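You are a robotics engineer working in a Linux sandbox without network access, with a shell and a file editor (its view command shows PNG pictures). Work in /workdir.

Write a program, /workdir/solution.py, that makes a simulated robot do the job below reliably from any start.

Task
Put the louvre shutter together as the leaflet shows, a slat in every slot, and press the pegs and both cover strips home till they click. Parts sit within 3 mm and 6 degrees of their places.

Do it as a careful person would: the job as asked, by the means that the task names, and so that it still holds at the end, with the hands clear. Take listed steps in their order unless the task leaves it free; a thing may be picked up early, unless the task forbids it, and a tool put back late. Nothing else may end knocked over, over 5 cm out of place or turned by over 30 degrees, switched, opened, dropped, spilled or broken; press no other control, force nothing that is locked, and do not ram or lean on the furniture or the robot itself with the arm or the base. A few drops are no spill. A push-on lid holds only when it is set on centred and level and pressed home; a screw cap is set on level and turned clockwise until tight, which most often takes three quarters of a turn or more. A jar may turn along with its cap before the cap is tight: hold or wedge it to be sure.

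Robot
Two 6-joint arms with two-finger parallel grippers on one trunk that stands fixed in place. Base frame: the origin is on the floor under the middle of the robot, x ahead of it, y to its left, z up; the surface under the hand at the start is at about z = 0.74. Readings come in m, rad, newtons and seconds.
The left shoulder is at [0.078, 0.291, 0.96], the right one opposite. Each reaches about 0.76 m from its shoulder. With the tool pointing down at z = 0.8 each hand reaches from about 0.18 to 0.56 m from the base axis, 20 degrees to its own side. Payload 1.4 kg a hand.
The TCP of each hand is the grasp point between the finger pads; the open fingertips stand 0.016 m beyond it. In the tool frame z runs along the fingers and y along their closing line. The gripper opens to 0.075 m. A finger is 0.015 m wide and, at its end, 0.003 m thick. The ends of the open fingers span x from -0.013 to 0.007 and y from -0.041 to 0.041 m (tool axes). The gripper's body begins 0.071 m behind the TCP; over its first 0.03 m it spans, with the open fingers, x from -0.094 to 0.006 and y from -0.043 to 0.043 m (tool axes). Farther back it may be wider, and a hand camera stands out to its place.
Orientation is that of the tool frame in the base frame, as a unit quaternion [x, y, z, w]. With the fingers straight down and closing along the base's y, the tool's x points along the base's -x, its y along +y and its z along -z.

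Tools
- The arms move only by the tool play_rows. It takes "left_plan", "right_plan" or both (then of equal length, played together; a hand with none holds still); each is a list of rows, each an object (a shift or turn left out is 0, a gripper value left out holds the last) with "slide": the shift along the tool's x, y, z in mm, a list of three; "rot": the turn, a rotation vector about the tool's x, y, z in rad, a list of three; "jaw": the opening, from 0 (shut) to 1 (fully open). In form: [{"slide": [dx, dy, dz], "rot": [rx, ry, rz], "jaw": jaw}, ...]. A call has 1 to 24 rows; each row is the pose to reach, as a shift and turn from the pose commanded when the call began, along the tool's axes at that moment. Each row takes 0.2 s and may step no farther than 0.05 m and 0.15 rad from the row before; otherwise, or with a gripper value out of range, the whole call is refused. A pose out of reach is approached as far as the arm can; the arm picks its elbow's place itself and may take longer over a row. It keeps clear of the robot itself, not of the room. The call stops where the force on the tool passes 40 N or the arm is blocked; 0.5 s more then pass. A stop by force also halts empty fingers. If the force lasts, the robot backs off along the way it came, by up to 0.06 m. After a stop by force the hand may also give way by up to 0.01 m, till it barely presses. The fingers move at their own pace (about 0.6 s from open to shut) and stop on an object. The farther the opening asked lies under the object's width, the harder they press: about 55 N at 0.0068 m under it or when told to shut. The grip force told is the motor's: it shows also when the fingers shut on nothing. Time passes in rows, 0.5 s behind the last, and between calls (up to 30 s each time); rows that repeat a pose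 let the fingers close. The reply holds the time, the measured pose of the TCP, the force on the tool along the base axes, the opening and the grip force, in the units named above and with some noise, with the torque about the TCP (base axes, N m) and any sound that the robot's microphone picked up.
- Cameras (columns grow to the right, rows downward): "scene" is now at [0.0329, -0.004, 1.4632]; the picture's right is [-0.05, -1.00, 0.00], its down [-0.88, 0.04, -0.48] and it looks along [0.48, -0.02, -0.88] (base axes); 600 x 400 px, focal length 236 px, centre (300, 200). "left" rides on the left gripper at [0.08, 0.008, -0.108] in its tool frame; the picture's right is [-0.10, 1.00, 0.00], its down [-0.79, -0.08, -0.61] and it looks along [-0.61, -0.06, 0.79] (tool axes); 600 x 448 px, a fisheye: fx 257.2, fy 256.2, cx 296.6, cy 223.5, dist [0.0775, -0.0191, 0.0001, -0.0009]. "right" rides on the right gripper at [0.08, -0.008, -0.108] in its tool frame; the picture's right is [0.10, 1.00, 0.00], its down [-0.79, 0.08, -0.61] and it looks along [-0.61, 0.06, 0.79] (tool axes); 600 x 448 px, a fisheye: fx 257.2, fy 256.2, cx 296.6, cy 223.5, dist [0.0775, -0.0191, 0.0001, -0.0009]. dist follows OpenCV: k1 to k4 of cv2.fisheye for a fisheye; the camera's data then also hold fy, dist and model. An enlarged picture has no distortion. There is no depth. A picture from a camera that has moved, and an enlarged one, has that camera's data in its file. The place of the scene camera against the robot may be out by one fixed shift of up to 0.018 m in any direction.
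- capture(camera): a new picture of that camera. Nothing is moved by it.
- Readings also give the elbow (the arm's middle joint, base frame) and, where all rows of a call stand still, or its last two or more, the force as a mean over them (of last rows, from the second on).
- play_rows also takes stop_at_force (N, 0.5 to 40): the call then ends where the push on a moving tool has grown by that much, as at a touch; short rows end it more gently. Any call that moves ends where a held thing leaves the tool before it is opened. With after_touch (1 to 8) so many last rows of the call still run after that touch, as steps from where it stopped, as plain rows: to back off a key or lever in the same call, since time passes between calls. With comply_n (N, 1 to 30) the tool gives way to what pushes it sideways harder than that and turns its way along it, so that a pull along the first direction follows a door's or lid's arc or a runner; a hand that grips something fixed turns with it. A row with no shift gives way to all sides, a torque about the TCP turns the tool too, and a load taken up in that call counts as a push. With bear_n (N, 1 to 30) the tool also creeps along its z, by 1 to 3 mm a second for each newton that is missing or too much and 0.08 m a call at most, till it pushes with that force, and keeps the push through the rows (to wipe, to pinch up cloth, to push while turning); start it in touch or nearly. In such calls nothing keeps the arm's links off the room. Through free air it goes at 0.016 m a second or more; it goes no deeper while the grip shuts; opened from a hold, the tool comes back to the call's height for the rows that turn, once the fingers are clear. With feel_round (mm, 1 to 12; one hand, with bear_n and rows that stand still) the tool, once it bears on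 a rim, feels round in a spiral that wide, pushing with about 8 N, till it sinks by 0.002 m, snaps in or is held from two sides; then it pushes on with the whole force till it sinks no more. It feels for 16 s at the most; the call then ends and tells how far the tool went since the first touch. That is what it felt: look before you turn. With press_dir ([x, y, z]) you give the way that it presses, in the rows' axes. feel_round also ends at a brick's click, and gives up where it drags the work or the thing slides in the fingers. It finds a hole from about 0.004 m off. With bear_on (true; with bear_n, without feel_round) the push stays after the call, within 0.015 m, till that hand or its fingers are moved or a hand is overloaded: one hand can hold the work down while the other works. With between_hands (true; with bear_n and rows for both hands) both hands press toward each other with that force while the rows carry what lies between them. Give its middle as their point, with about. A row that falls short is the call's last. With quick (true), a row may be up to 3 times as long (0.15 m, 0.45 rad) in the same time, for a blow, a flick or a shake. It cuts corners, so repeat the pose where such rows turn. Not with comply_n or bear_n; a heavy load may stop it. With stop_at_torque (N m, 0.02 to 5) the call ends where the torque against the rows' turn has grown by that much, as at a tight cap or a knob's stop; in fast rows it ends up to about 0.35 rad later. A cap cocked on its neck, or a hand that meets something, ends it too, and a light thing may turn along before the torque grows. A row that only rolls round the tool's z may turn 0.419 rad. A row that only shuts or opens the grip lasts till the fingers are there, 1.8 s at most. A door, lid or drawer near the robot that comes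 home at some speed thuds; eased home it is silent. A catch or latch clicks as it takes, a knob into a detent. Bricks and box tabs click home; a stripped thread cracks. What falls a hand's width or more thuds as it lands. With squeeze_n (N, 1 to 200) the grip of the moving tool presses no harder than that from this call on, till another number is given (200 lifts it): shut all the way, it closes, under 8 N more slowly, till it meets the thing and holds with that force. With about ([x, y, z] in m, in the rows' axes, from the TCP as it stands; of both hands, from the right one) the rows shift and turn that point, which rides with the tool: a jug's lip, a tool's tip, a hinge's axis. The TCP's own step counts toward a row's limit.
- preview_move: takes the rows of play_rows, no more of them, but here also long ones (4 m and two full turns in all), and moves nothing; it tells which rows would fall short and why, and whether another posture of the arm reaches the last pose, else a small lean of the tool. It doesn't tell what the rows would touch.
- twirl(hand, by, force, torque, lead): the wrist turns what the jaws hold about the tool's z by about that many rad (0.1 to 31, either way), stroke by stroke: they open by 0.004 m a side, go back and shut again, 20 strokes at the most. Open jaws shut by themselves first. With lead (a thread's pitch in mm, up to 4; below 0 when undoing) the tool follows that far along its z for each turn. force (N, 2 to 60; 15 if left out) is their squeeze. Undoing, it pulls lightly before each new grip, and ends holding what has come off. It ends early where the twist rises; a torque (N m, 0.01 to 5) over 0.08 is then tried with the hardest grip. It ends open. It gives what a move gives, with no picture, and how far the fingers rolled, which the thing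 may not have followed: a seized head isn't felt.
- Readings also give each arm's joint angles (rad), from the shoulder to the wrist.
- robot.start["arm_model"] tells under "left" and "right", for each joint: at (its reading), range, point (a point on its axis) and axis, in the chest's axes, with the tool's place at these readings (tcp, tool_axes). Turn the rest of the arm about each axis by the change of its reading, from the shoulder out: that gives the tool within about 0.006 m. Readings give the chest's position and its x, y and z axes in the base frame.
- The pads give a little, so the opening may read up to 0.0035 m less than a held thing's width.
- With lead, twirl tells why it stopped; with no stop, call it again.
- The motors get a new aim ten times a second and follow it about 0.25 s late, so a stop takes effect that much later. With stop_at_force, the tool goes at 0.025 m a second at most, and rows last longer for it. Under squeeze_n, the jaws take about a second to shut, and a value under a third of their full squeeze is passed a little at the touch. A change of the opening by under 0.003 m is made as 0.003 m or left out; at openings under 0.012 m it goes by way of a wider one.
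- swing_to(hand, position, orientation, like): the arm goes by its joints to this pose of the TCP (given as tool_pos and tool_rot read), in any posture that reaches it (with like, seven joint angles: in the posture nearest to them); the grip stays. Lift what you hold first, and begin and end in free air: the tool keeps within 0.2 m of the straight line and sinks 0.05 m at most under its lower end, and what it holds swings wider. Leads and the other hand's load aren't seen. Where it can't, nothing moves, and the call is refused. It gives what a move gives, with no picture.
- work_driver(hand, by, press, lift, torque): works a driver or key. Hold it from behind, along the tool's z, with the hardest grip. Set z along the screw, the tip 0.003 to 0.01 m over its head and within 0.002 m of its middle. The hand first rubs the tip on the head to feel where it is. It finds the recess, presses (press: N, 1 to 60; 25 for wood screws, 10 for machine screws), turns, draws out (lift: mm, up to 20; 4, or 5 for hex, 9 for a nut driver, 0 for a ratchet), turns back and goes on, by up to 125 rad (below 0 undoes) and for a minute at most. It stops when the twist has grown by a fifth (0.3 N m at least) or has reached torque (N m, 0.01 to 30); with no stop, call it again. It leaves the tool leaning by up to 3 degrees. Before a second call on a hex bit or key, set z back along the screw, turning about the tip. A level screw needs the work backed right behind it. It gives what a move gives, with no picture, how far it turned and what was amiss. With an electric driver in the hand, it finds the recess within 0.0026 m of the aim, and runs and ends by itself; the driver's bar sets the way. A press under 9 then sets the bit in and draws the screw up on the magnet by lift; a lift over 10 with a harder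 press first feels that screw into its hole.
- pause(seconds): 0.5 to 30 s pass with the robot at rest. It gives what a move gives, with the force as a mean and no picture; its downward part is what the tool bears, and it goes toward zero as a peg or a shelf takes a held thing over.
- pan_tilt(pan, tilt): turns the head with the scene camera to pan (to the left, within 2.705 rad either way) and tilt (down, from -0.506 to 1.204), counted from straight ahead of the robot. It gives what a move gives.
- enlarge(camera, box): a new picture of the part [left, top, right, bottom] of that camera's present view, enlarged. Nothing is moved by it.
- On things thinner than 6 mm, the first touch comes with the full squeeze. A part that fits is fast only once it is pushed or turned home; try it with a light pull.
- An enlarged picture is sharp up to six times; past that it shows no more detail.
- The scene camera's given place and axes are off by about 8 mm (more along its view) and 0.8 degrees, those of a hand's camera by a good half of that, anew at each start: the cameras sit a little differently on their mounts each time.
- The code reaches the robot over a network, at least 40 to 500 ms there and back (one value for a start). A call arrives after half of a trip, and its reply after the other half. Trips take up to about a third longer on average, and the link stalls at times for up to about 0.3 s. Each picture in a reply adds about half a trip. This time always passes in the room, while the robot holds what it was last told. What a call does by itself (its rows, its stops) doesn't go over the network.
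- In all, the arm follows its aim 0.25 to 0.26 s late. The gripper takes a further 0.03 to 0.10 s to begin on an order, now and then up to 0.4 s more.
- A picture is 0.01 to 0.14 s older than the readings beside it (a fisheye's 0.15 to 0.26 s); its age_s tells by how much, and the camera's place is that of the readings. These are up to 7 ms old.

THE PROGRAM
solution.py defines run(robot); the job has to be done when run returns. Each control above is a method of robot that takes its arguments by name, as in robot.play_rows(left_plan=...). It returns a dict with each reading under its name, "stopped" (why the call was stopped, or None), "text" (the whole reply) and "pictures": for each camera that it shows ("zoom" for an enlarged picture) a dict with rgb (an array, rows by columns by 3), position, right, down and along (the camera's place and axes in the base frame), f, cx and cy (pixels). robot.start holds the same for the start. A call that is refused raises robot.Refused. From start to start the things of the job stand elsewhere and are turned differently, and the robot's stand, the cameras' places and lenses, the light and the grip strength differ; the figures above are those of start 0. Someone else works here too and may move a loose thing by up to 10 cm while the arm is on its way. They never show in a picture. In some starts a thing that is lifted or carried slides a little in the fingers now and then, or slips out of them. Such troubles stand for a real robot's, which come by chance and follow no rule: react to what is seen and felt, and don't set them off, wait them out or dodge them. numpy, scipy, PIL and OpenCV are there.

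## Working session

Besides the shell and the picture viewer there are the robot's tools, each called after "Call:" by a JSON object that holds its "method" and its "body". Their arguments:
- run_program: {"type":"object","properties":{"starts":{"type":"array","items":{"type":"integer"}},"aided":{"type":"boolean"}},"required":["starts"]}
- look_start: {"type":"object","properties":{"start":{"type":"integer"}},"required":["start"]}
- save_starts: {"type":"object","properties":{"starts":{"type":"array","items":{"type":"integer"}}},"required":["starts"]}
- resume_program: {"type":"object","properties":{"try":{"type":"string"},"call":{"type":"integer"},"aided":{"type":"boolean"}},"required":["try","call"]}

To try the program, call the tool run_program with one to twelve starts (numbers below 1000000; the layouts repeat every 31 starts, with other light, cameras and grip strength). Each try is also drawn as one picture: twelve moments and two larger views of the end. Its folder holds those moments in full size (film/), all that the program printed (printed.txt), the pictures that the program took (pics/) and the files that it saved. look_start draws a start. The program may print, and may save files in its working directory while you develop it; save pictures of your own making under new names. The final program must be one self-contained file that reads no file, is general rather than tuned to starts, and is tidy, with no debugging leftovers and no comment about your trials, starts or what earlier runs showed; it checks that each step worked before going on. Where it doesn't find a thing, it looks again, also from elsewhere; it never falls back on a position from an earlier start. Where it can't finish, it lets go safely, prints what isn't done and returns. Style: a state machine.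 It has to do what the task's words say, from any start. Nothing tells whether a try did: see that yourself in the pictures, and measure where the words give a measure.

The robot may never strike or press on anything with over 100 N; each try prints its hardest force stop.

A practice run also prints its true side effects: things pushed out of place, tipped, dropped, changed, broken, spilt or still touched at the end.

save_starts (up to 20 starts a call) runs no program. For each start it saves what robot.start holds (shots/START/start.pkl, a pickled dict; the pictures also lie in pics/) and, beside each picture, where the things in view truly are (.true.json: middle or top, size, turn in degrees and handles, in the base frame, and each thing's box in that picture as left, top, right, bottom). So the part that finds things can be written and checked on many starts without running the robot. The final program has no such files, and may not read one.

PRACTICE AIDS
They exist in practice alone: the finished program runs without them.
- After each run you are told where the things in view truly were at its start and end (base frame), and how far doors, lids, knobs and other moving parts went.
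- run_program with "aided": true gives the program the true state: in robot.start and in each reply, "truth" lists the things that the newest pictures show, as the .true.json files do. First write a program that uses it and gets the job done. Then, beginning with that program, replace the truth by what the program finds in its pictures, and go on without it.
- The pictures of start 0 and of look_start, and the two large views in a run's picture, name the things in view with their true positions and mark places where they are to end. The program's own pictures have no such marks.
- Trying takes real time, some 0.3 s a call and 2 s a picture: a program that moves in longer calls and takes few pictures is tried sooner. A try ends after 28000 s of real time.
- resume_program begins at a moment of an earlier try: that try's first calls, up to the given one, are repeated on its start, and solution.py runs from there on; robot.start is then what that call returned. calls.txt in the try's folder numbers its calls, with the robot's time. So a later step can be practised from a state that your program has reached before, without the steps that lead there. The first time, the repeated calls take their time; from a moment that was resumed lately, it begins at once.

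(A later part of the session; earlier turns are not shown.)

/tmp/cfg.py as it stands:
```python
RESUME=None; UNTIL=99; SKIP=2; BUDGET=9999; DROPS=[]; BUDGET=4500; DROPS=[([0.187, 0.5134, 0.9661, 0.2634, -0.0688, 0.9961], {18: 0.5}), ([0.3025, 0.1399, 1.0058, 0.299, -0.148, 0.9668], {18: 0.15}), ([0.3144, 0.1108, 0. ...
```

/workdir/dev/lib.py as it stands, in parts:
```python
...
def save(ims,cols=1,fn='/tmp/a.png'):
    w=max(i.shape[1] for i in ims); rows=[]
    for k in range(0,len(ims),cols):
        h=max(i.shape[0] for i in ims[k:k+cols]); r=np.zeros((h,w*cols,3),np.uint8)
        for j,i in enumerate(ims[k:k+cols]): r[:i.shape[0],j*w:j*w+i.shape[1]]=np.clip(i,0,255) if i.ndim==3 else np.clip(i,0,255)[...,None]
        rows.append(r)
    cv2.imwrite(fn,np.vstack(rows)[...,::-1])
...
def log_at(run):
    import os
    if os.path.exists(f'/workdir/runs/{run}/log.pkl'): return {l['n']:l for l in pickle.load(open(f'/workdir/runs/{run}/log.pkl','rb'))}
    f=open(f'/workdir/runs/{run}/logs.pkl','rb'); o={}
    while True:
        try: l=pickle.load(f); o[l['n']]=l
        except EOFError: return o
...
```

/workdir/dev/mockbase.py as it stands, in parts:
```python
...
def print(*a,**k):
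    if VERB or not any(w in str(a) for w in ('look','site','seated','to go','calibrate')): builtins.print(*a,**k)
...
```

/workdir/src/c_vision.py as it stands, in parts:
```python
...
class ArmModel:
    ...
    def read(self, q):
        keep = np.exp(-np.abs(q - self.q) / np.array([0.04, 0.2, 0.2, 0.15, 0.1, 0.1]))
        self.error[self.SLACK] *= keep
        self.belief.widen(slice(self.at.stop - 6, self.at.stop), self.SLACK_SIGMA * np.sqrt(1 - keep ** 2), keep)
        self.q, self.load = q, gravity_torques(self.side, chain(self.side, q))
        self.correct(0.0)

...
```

View /tmp/a.png

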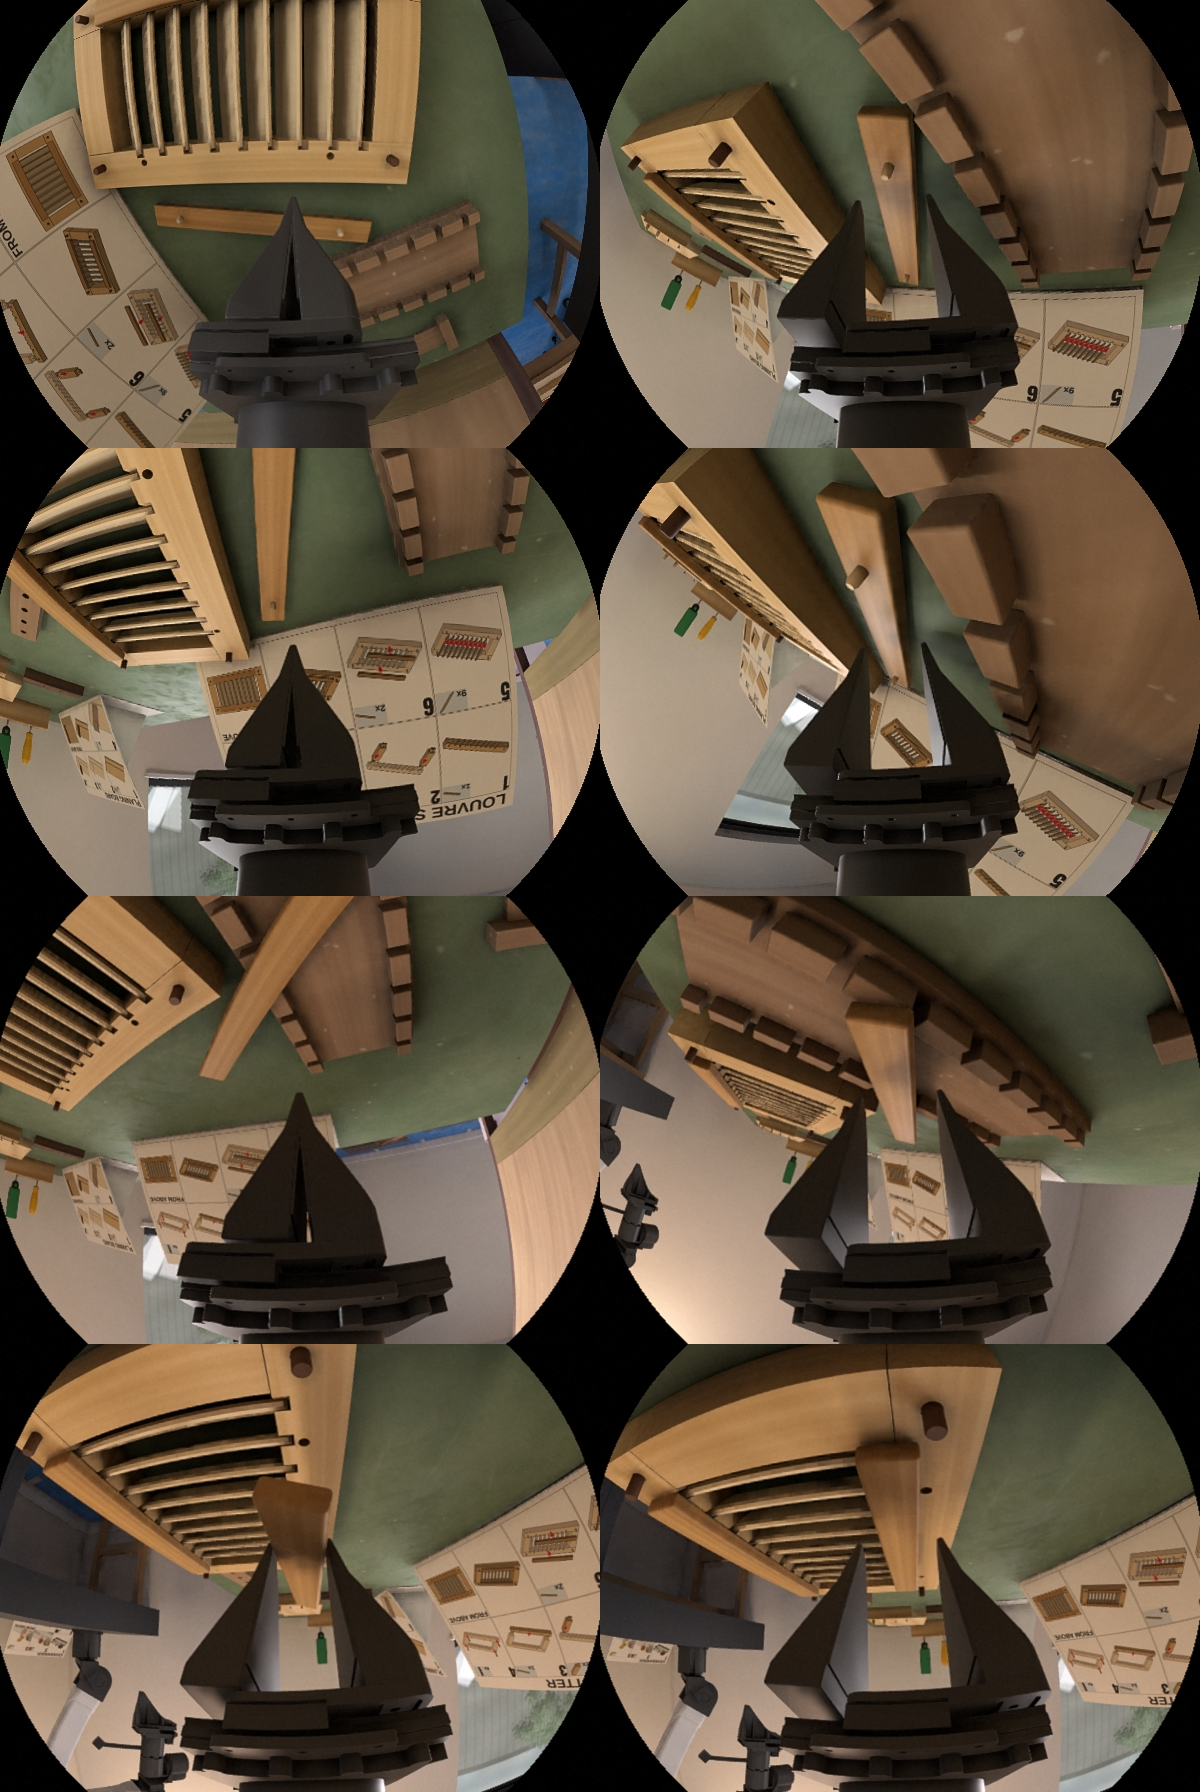

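```bash
cd /workdir; awk '/=== 263/,/END/' runs/038_start19/out.txt | cut -c1-330 | head -34; echo ......; awk '/=== 799/,/=== 899/' runs/038_start27/out.txt | cut -c1-200 | head -70
```

```text
=== 263 t=439.9 wall=1073 seat 7 right peg insert 0.8 roll 0 taken [-0.1 -0.5 28.5] lean [0. 0.]
265 r look peg holder:0.93/171/0.6 peg:0.95/74/0.1
267 r look peg:0.88/74/1.0
268 r at grasp [-1.3  0.1 -0.2  2.4 -1.4  8.3] F [ 0.9 -0.5 -0.2] w 20.5
271 FORCED DROP peg [ 300.1 -265.7  804.3]
Setback: forced drop
DROP peg [ 300.5 -264.5  804.1]
FALLEN peg False [(0.5, 'stile', [397.0, -200.0, 764.0], [-0.0, 0.0, 1.0]), (0.37, 'stile', [397.0, -200.0, 772.0], [-0.0, 0.0, 1.0]), (0.12, 'peg holder', [254.0, -276.0, 766.0], [-0.0, -0.0, 1.0])]
274 SURVEY 13 s; missing ['peg'] wider0.93>0.94 stile:0.95/417/0.4 stile:0.97/378/0.4 rail:0.98/115/0.2 rail:0.98/115/0.3 peg holder:0.71/188/0.1 slat:0.87/176/0.1 slat:0.89/176/0.2 slat:0.89/176/0.1 slat:0.90/176/0.1 slat:0.87/173/0.2 slat:0.88/173/0.1 slat:0.86/173/0.1 slat:0.85/173/0.1 slat:0.84/173/0.2 strip:0.90/176/0.3 str
281 SEARCH [ 300.5 -264.5  766. ]
FALLEN peg True [(0.45, 'peg holder', [283.0, -367.0, 766.0], [-0.0, 0.0, 1.0]), (0.4, 'stile', [397.0, -200.0, 764.0], [-0.0, -0.0, 1.0]), (0.36, 'peg holder', [274.0, -336.0, 766.0], [-0.0, 0.0, 1.0]), (0.34, 0, [376.0, -171.0, 781.0], [-0.2, -0.4, 0.9]), (0.33, 0, [372.0, -184.0, 793.0], [-0.9, -0.2, 0.3]), (0.29, 'peg holder
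   missing ['peg'] astray []
283 SEARCH [ 250.5 -264.5  766. ]
FALLEN peg True [(0.47, 0, [373.0, -128.0, 778.0], [0.8, -0.2, 0.5]), (0.46, 0, [368.0, -135.0, 785.0], [0.8, -0.1, 0.5]), (0.46, 0, [372.0, -129.0, 779.0], [0.8, -0.2, 0.5]), (0.41, 0, [365.0, -172.0, 779.0], [0.1, -0.3, 0.9]), (0.39, 0, [373.0, -133.0, 774.0], [-1.0, -0.1, -0.2]), (0.34, 'peg holder', [274.0, -336.0, 766.0], [
   missing ['peg'] astray []
285 SEARCH [ 360.5 -264.5  766. ]
FALLEN peg True [(0.39, 0, [272.0, -184.0, 781.0], [0.5, 0.4, 0.8]), (0.32, 'stile', [397.0, -200.0, 764.0], [-0.0, -0.0, 1.0]), (0.25, 'peg holder', [283.0, -367.0, 766.0], [-0.0, 0.0, 1.0]), (0.24, 0, [264.0, -170.0, 767.0], [0.7, 0.3, 0.6]), (0.24, 'stile', [397.0, -200.0, 772.0], [-0.0, -0.0, 1.0]), (0.24, 0, [262.0, -164.0,
   missing ['peg'] astray []
287 SEARCH [400. -80. 806.]
FALLEN peg True [(0.36, 'stile', [397.0, -200.0, 764.0], [-0.0, -0.0, 1.0]), (0.32, 0, [267.0, -220.0, 796.0], [-0.9, -0.1, 0.4]), (0.27, 0, [266.0, -224.0, 790.0], [0.9, -0.2, -0.4]), (0.25, 'stile', [397.0, -200.0, 772.0], [-0.0, -0.0, 1.0]), (0.25, 0, [274.0, -221.0, 789.0], [1.0, -0.2, 0.2]), (0.24, 0, [255.0, -52.0, 767.0],
   missing ['peg'] astray []
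290 SEARCH [400. 200. 806.]
FALLEN peg True [(0.49, 0, [403.0, 177.0, 787.0], [1.0, 0.0, -0.0]), (0.44, 0, [336.0, 184.0, 744.0], [-1.0, 0.0, 0.0]), (0.42, 0, [300.0, 208.0, 744.0], [-1.0, 0.0, -0.0]), (0.39, 0, [405.0, 176.0, 757.0], [-0.5, -0.1, 0.9]), (0.38, 0, [405.0, 176.0, 759.0], [-0.5, -0.1, 0.9]), (0.37, 0, [313.0, 194.0, 782.0], [-0.6, 0.3, 0.8])
   missing ['peg'] astray []
293 SEARCH [ 400. -350.  806.]
FALLEN peg True [(0.76, 0, [303.0, -267.0, 759.0], [0.2, -0.0, 1.0]), (0.61, 0, [298.0, -259.0, 751.0], [0.9, 0.0, 0.4]), (0.45, 0, [295.0, -255.0, 744.0], [1.0, -0.0, -0.0]), (0.41, 0, [297.0, -257.0, 744.0], [-1.0, -0.0, -0.0]), (0.33, 0, [298.0, -260.0, 748.0], [0.2, -0.0, 1.0]), (0.26, 'peg holder', [284.0, -366.0, 766.0], [
   missing [] astray [('peg', array([ 301.5, -264.4,  755. ]), array([0.17, 0.01, 0.98]))]
=== 296 t=569.0 wall=1321 seat 7 right peg insert 0.7 roll 0 taken [-0.1 -0.5 28.5] lean [0. 0.]
298 r look wider0.25>0.24 peg:0.25/124/1.2
Setback: the peg is not where it was expected
FALLEN peg False [(0.5, 'stile', [397.0, -200.0, 764.0], [-0.0, -0.0, 1.0]), (0.37, 'stile', [397.0, -200.0, 772.0], [-0.0, -0.0, 1.0]), (0.12, 'peg holder', [264.0, -306.0, 766.0], [-0.0, 0.0, 1.0])]
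299 SURVEY 12 s; missing ['peg'] wider0.96>0.97 stile:0.96/417/0.3 stile:0.97/378/0.0 rail:0.99/115/0.2 rail:0.98/115/0.1 peg holder:0.72/188/0.1 slat:0.90/176/0.3 slat:0.87/176/0.1 slat:0.91/176/0.1 slat:0.89/176/0.2 slat:0.88/173/0.1 slat:0.86/173/0.1 slat:0.85/173/0.0 slat:0.88/173/0.1 slat:0.86/173/0.1 strip:0.91/176/0.4 str
306 SEARCH [ 300.5 -264.5  766. ]
FALLEN peg True [(0.43, 'peg holder', [284.0, -366.0, 766.0], [-0.0, 0.0, 1.0]), (0.35, 'peg holder', [274.0, -336.0, 766.0], [-0.0, 0.0, 1.0]), (0.31, 0, [372.0, -182.0, 794.0], [0.0, -0.4, 0.9]), (0.3, 'stile', [397.0, -200.0, 764.0], [-0.0, -0.0, 1.0]), (0.29, 'peg holder', [264.0, -305.0, 766.0], [-0.0, 0.0, 1.0]), (0.27, 0,
......
=== 799 t=1602.6 wall=3277 seat 16 left slat insert 1.1 roll 0.0 taken [ 0.5  0.  21. ] lean [0. 0.]
802 l look slat:0.84/109/0.7
804 l look slat:0.61/170/0.4
805 l at grasp [ 0.   0.2 -0.2  1.3 -2.6  1.4] F [ 0.5 -0.8  0. ] w 19.8
808 FORCED DROP slat [395.7  92.8 834.1]
Setback: forced drop
DROP slat [395.4  93.2 833.5]
FALLEN slat False [(0.21, 'slat rack', [402.0, 162.0, 768.0], [0.0, 0.0, 1.0]), (0.1, 'slat rack', [664.0, 130.0, 768.0], [0.0, 0.0, 1.0]), (0.0, 'stile', [449.0, -46.0, 763.0], [-0.0, -0.6, 0.8])]
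811 SURVEY 18 s; missing ['slat'] wider0.95>0.95 stile:0.96/345/0.2 stile:0.95/329/0.1 rail:0.98/114/0.1 rail:0.97/115/0.0 peg holder:0.96/188/0.2 strip:0.84/176/0.4 strip:0.91/176/0.0
818 SEARCH [395.4  93.2 766. ]
FALLEN slat True [(0.88, 0, [397.0, 72.0, 743.0], [0.0, 1.0, -0.0]), (0.82, 0, [397.0, 71.0, 747.0], [-0.0, 1.0, 0.0]), (0.79, 0, [397.0, 71.0, 747.0], [0.0, 1.0, -0.1]), (0.62, 0, [397.0, 69.0, 755.0
   missing [] astray [('slat', array([398.2,  72. , 743.1]), array([ 0.,  1., -0.]))]
=== 820 t=1642.2 wall=3362 seat 16 right slat insert 2.8 roll 0.0 taken [-4.6 16.4 -0. ] lean [ 0.48 -0.88]
824 r look slat:0.76/136/2.2
826 r look slat:0.83/136/0.8
827 r at grasp [  4.3  -3.   -0.1   9.5  14.2 -14.6] F [-2.6 -2.2  2.6] w 42.2
831 r look held wider0.74>0.74 slat:0.74/132/1.6 stile:0.87/87/1.4 stile:0.81/206/0.6 rail:0.72/77/0.0 rail:0.00/0/0.0
833 r look slat:0.77/98/0.1 stile:0.85/97/1.3 stile:0.60/58/0.3 wider0.57>0.61 rail:0.57/54/0.2 rail:0.00/0/0.0
833 r ready [ 0.6  0.   1.7 -0.1 -0.   0. ] F [-0.9  0.2  0.3] w 30.7
834 r slide 0.0 1 40.7 [-1.  -1.3 -0.1  0.   0.   0. ] F [-1.2  0.3  0.9] w 30.7
835 r look slat:0.81/91/0.1 stile:0.92/95/1.6 wider0.51>0.57 stile:0.51/48/0.2 rail:0.94/31/0.1 rail:0.00/0/0.0
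838 r look held wider0.73>0.72 slat:0.73/125/0.2 stile:0.86/81/0.3 stile:0.79/189/0.7 rail:0.84/77/0.0 rail:0.00/0/0.0
840 r look slat:0.77/101/0.1 stile:0.74/99/0.8 wider0.39>0.50 stile:0.39/43/0.0 wider0.46>0.62 rail:0.46/54/0.3 rail:0.00/0/0.0
840 r ready [ 0.6  0.   0.1  0.   0.  -0.3] F [-0.2  0.4 -0.8] w 30.7
841 r slide 0.0 1 41.9 [ -3.6  -2.2  -1.8 -19.9  -0.1   2.9] F [-1.5  0.4  1.1] w 30.7
842 r look slat:0.78/96/0.2 stile:0.90/84/0.7 wider0.41>0.50 stile:0.41/39/1.2 rail:0.76/32/0.1 rail:0.00/0/0.0
845 r look held wider0.71>0.72 slat:0.71/126/0.7 stile:0.82/67/0.3 stile:0.81/202/0.6 rail:0.82/79/0.1 rail:0.00/0/0.0
846 r look SCENE slat:0.84/44/1.2 stile:0.94/73/0.8 stile:0.94/78/0.1 rail:0.98/83/0.1 rail:0.00/0/0.0
848 r look slat:0.77/99/0.0 stile:0.88/99/0.5 wider0.51>0.54 stile:0.51/45/0.0 wider0.54>0.40 rail:0.54/52/0.0 rail:0.00/0/0.0
848 r ready [ 0.8 -0.   1.6  0.4  0.  -0. ] F [-1.3  0.2 -0.8] w 30.7
849 r slide 0.0 1 41.2 [ -0.3  -2.   -0.2 -22.9   6.    4.8] F [-0.7 -0.1  1.4] w 30.7
850 r look slat:0.82/91/0.0 stile:0.91/98/0.6 wider0.31>0.52 stile:0.31/38/0.1 rail:0.89/31/0.1 rail:0.00/0/0.0
853 r look held wider0.70>0.71 slat:0.70/122/3.5 stile:0.85/70/0.4 stile:0.80/213/0.3 rail:0.79/87/0.1 rail:0.00/0/0.0
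854 r look SCENE slat:0.79/49/3.9 stile:0.94/68/0.6 stile:0.94/81/0.1 rail:0.98/83/0.1 rail:0.00/0/0.0
856 r look slat:0.76/100/0.1 stile:0.77/104/1.0 wider0.39>0.39 stile:0.39/46/0.1 wider0.55>0.62 rail:0.55/52/0.4 rail:0.00/0/0.0
856 r ready [-0.1 -0.   0.2  0.2  0.  -0.3] F [-0.7 -0.3  0.5] w 30.7
857 r slide 0.0 1 45.4 [ -1.8  -2.5  -1.5 -30.7   0.3   3.3] F [-1.6 -0.9  3.1] w 30.7
858 r look slat:0.76/97/0.0 stile:0.88/100/1.1 wider0.36>0.45 stile:0.36/36/0.1 wider0.15>0.38 rail:0.15/49/0.9 rail:0.00/0/0.0 wider0.71>0.71
861 r look held wider0.70>0.71 slat:0.70/121/3.6 stile:0.87/86/0.4 stile:0.80/180/0.3 rail:0.76/78/0.0 rail:0.00/0/0.0
862 r look SCENE slat:0.80/39/4.1 stile:0.95/81/0.9 stile:0.92/90/0.2 rail:0.98/81/0.1 rail:0.00/0/0.0
864 r look slat:0.75/104/0.1 stile:0.85/82/0.2 wider0.56>0.56 stile:0.56/55/0.1 wider0.54>0.52 rail:0.54/59/0.0 rail:0.00/0/0.0
864 r ready [-0.7 -0.   1.4  0.   0.  -0.1] F [-0.6  0.7  0.4] w 30.7
865 r slide 0.0 1 40.4 [ -0.8  -1.9  -0.6 -13.9   2.    0.4] F [-1.2 -0.1  0.2] w 30.7
866 r slide 0.0 1 37.9 [ -2.1  -3.   -2.2 -28.2   2.   -9.4] F [-1.2 -0.5  2.8] w 30.7
867 r look slat:0.83/95/0.0 stile:0.92/93/0.9 wider0.44>0.57 stile:0.44/37/0.1 rail:0.95/31/0.1 rail:0.00/0/0.0
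870 r look held wider0.71>0.71 slat:0.71/121/3.4 stile:0.84/69/0.6 stile:0.80/205/0.5 rail:0.80/82/0.1 rail:0.00/0/0.0
871 r look SCENE slat:0.78/49/4.1 stile:0.95/69/0.7 stile:0.95/81/0.2 rail:0.97/84/0.1 rail:0.00/0/0.0
873 r look slat:0.74/101/0.0 stile:0.83/108/1.2 wider0.43>0.56 stile:0.43/47/0.2 rail:0.66/52/0.3 rail:0.00/0/0.0
873 r ready [-0.2 -0.   0.6 -0.4  0.  -0.4] F [-0.3 -0.1  1.1] w 30.7
874 r slide 0.0 1 47.5 [ -1.6  -3.   -1.1 -32.8   3.2  -5.5] F [-1.1 -0.1  2.4] w 30.7
875 r look slat:0.74/96/0.0 stile:0.88/105/1.3 wider0.44>0.47 stile:0.44/36/0.1 wider0.55>0.39 rail:0.55/47/0.0 rail:0.00/0/0.0
878 r look held wider0.71>0.72 slat:0.71/126/0.6 stile:0.87/90/0.2 stile:0.81/184/0.3 rail:0.86/74/0.1 rail:0.00/0/0.0
879 r look SCENE slat:0.85/35/1.6 stile:0.94/91/0.8 stile:0.91/88/0.1 rail:0.98/81/0.1 rail:0.00/0/0.0
881 r look slat:0.76/100/0.1 stile:0.87/89/0.3 wider0.48>0.48 stile:0.48/43/0.1 wider0.57>0.36 rail:0.57/54/0.1 rail:0.00/0/0.0
881 r ready [ 2.  -0.   2.6  0.6  0.   0.2] F [-0.6 -0.9  1.2] w 30.7
883 r look slat:0.74/108/0.0 stile:0.85/71/0.1 stile:0.65/67/0.1 wider0.55>0.55 rail:0.55/62/0.0 rail:0.00/0/0.0
883 r ready [-1.8 -0.   0.8 -0.  -0.   0.1] F [-1.1  0.4  0.7] w 30.7
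885 r look slat:0.74/108/0.0 stile:0.87/80/0.1 stile:0.62/65/0.0 wider0.54>0.55 rail:0.54/61/0.0 rail:0.00/0/0.0
885 r ready [-0.3 -0.   0.3  0.   0.  -0.2] F [-0.8 -0.3  0.8] w 30.7
886 r slide 0.0 1 38.3 [ -0.4  -1.3  -1.6 -10.3  -0.1   5.3] F [-1.3 -0.3  0.8] w 30.7
887 r slide 0.0 1 38.1 [ -1.8  -3.9  -1.1 -38.4   1.5 -17.6] F [-2.  -0.3  1.8] w 30.7
888 r look slat:0.78/94/0.0 stile:0.92/84/0.7 wider0.36>0.47 stile:0.36/32/0.1 rail:0.98/32/0.3 rail:0.00/0/0.0
891 r look held wider0.71>0.72 slat:0.71/124/0.4 stile:0.85/65/0.3 stile:0.82/213/0.6 rail:0.77/80/0.0 rail:0.00/0/0.0
892 r look SCENE slat:0.80/52/1.2 stile:0.96/76/0.5 stile:0.94/74/0.1 rail:0.98/84/0.2 rail:0.00/0/0.0
Setback: the slat does not enter its seat
895 SURVEY 9 s; missing [] wider0.95>0.95 stile:0.96/347/0.2 stile:0.95/327/0.1 rail:0.98/114/0.1 rail:0.98/115/0.0 peg holder:0.96/188/0.1 strip:0.86/176/0.4 strip:0.91/176/0.2
=== 899 t=1791.8 wall=3650 seat 16 right slat insert 0.4 held
```

```bash
cd /workdir; python3 - <<'EOF'
exec(open('/workdir/dev/lib.py').read())
L=log_at('038_start19'); M=log_at('038_start27')
a=[n for n in L if 285<n<330 and L[n]['cam']!='scene']; b=[n for n in M if 815<n<845 and M[n]['cam']!='scene']; print(a,b)
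save([L[n]['pic']['rgb'] for n in a[:4]]+[M[n]['pic']['rgb'] for n in b[1:3]+b[4:8:3]],2)
EOF
```

```text
[287, 290, 293, 296, 298, 308, 310, 312, 315, 318, 321, 323, 327] [820, 824, 826, 831, 833, 835, 838, 840, 842]
```

View /tmp/a.png

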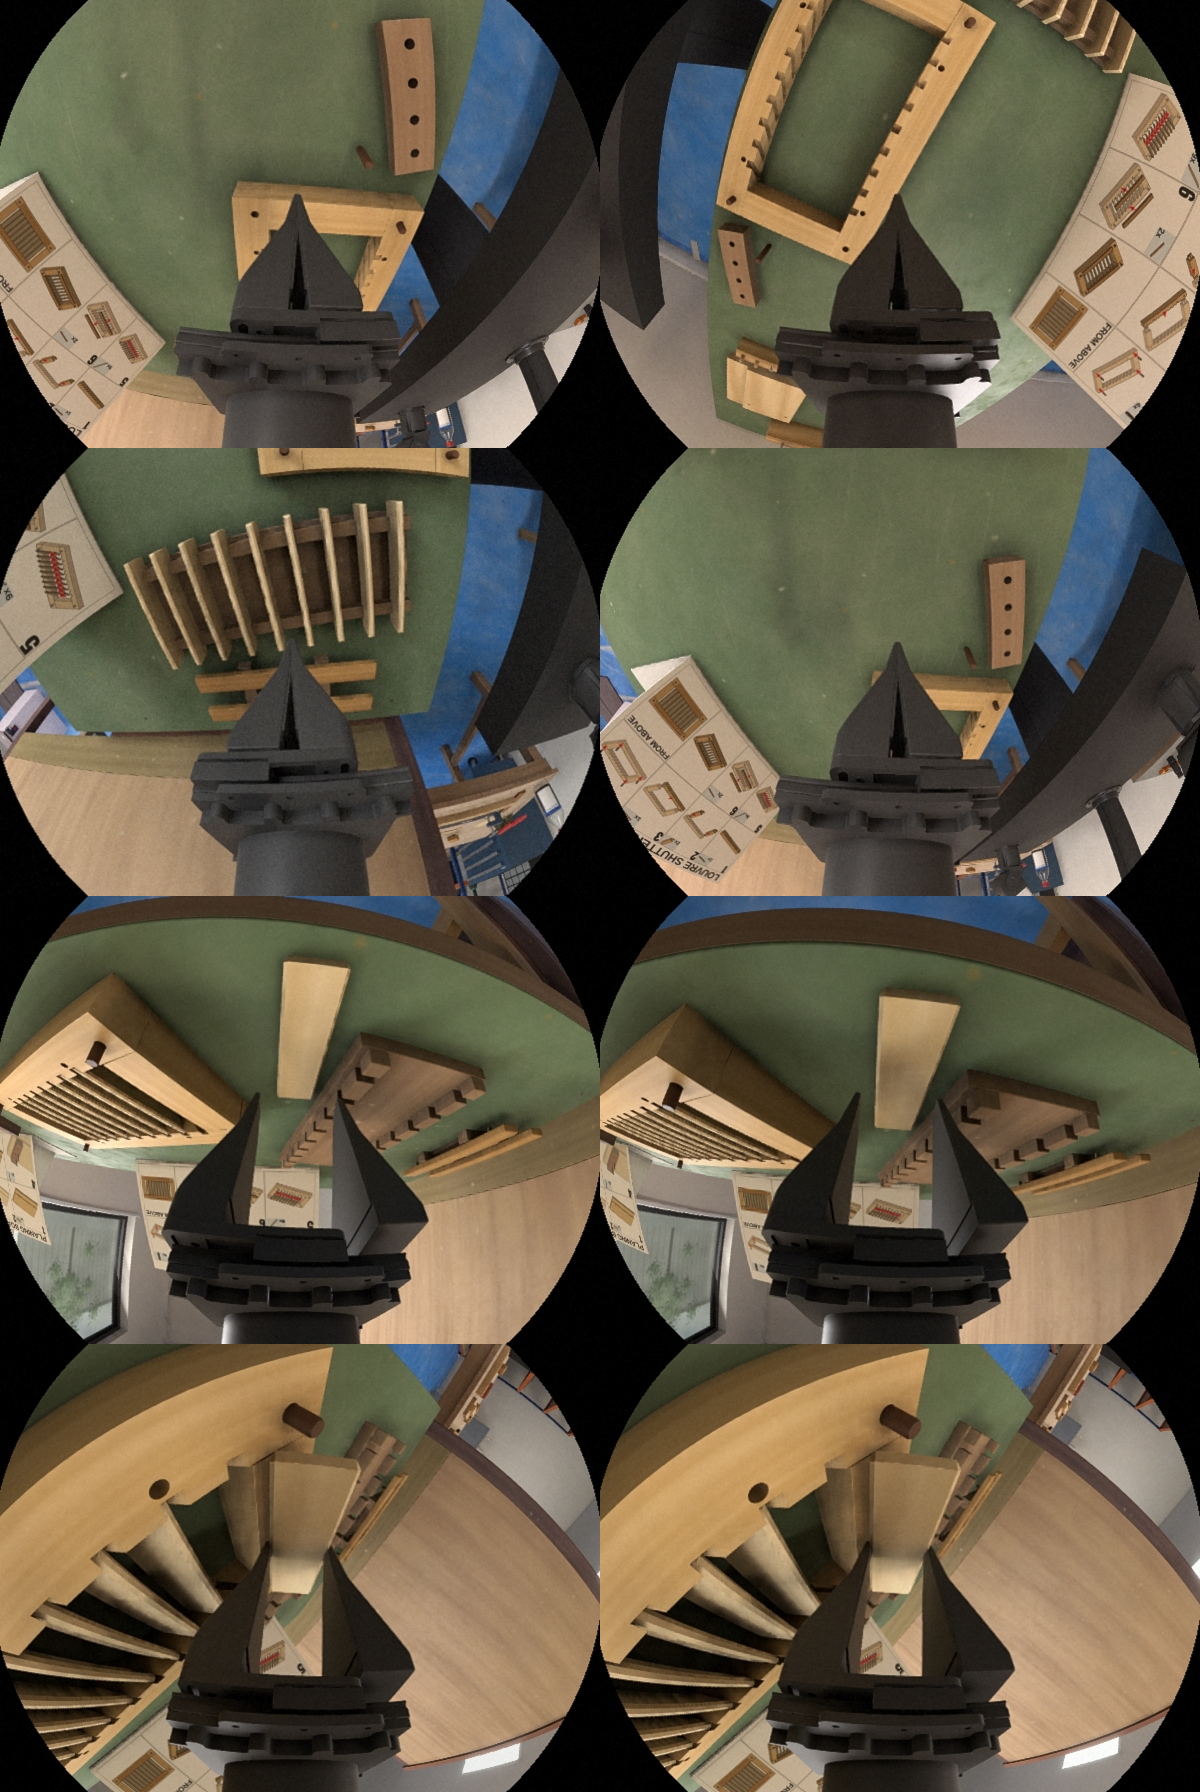

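```bash
cd /workdir; ls; wc -l src/*.py; cat mk.sh; cat /tmp/ed1.py
```

```text
__pycache__
dev
lay.py
mk.sh
mont.py
pics
runs
shots
solution.py
src
src_033
src_034
src_035
src_036
src_037
src_038
src_ctx8
start0
   186 src/a_geom.py
   263 src/b_parts.py
   325 src/c_vision.py
   103 src/d_search.py
   182 src/e_hand.py
   337 src/f_cell.py
   283 src/g_survey.py
   481 src/h_plan.py
   538 src/i_work.py
   268 src/j_job.py
  2966 total
#!/bin/bash
# ./mk.sh            -> final;  ./mk.sh 'CFG' [scripts] -> dev
cd /workdir
if [ -z "$1" ]; then cat src/*.py | grep -v '#dbg$' > solution.py
else echo "RESUME=None; UNTIL=99; SKIP=2; BUDGET=9999; DROPS=[]; $1" > /tmp/cfg.py; shift; cat src/*.py /tmp/cfg.py dev/hooks.py "$@" > solution.py; fi
python3 -m py_compile solution.py && python3 -m pyflakes solution.py 2>/dev/null | head
import re
def sub(fn,a,b,n=1):
    p='/workdir/src/'+fn; s=open(p).read(); assert s.count(a)>=1,(fn,a); assert n==0 or s.count(a)==n,(fn,a,s.count(a)); open(p,'w').write(s.replace(a,b))
```

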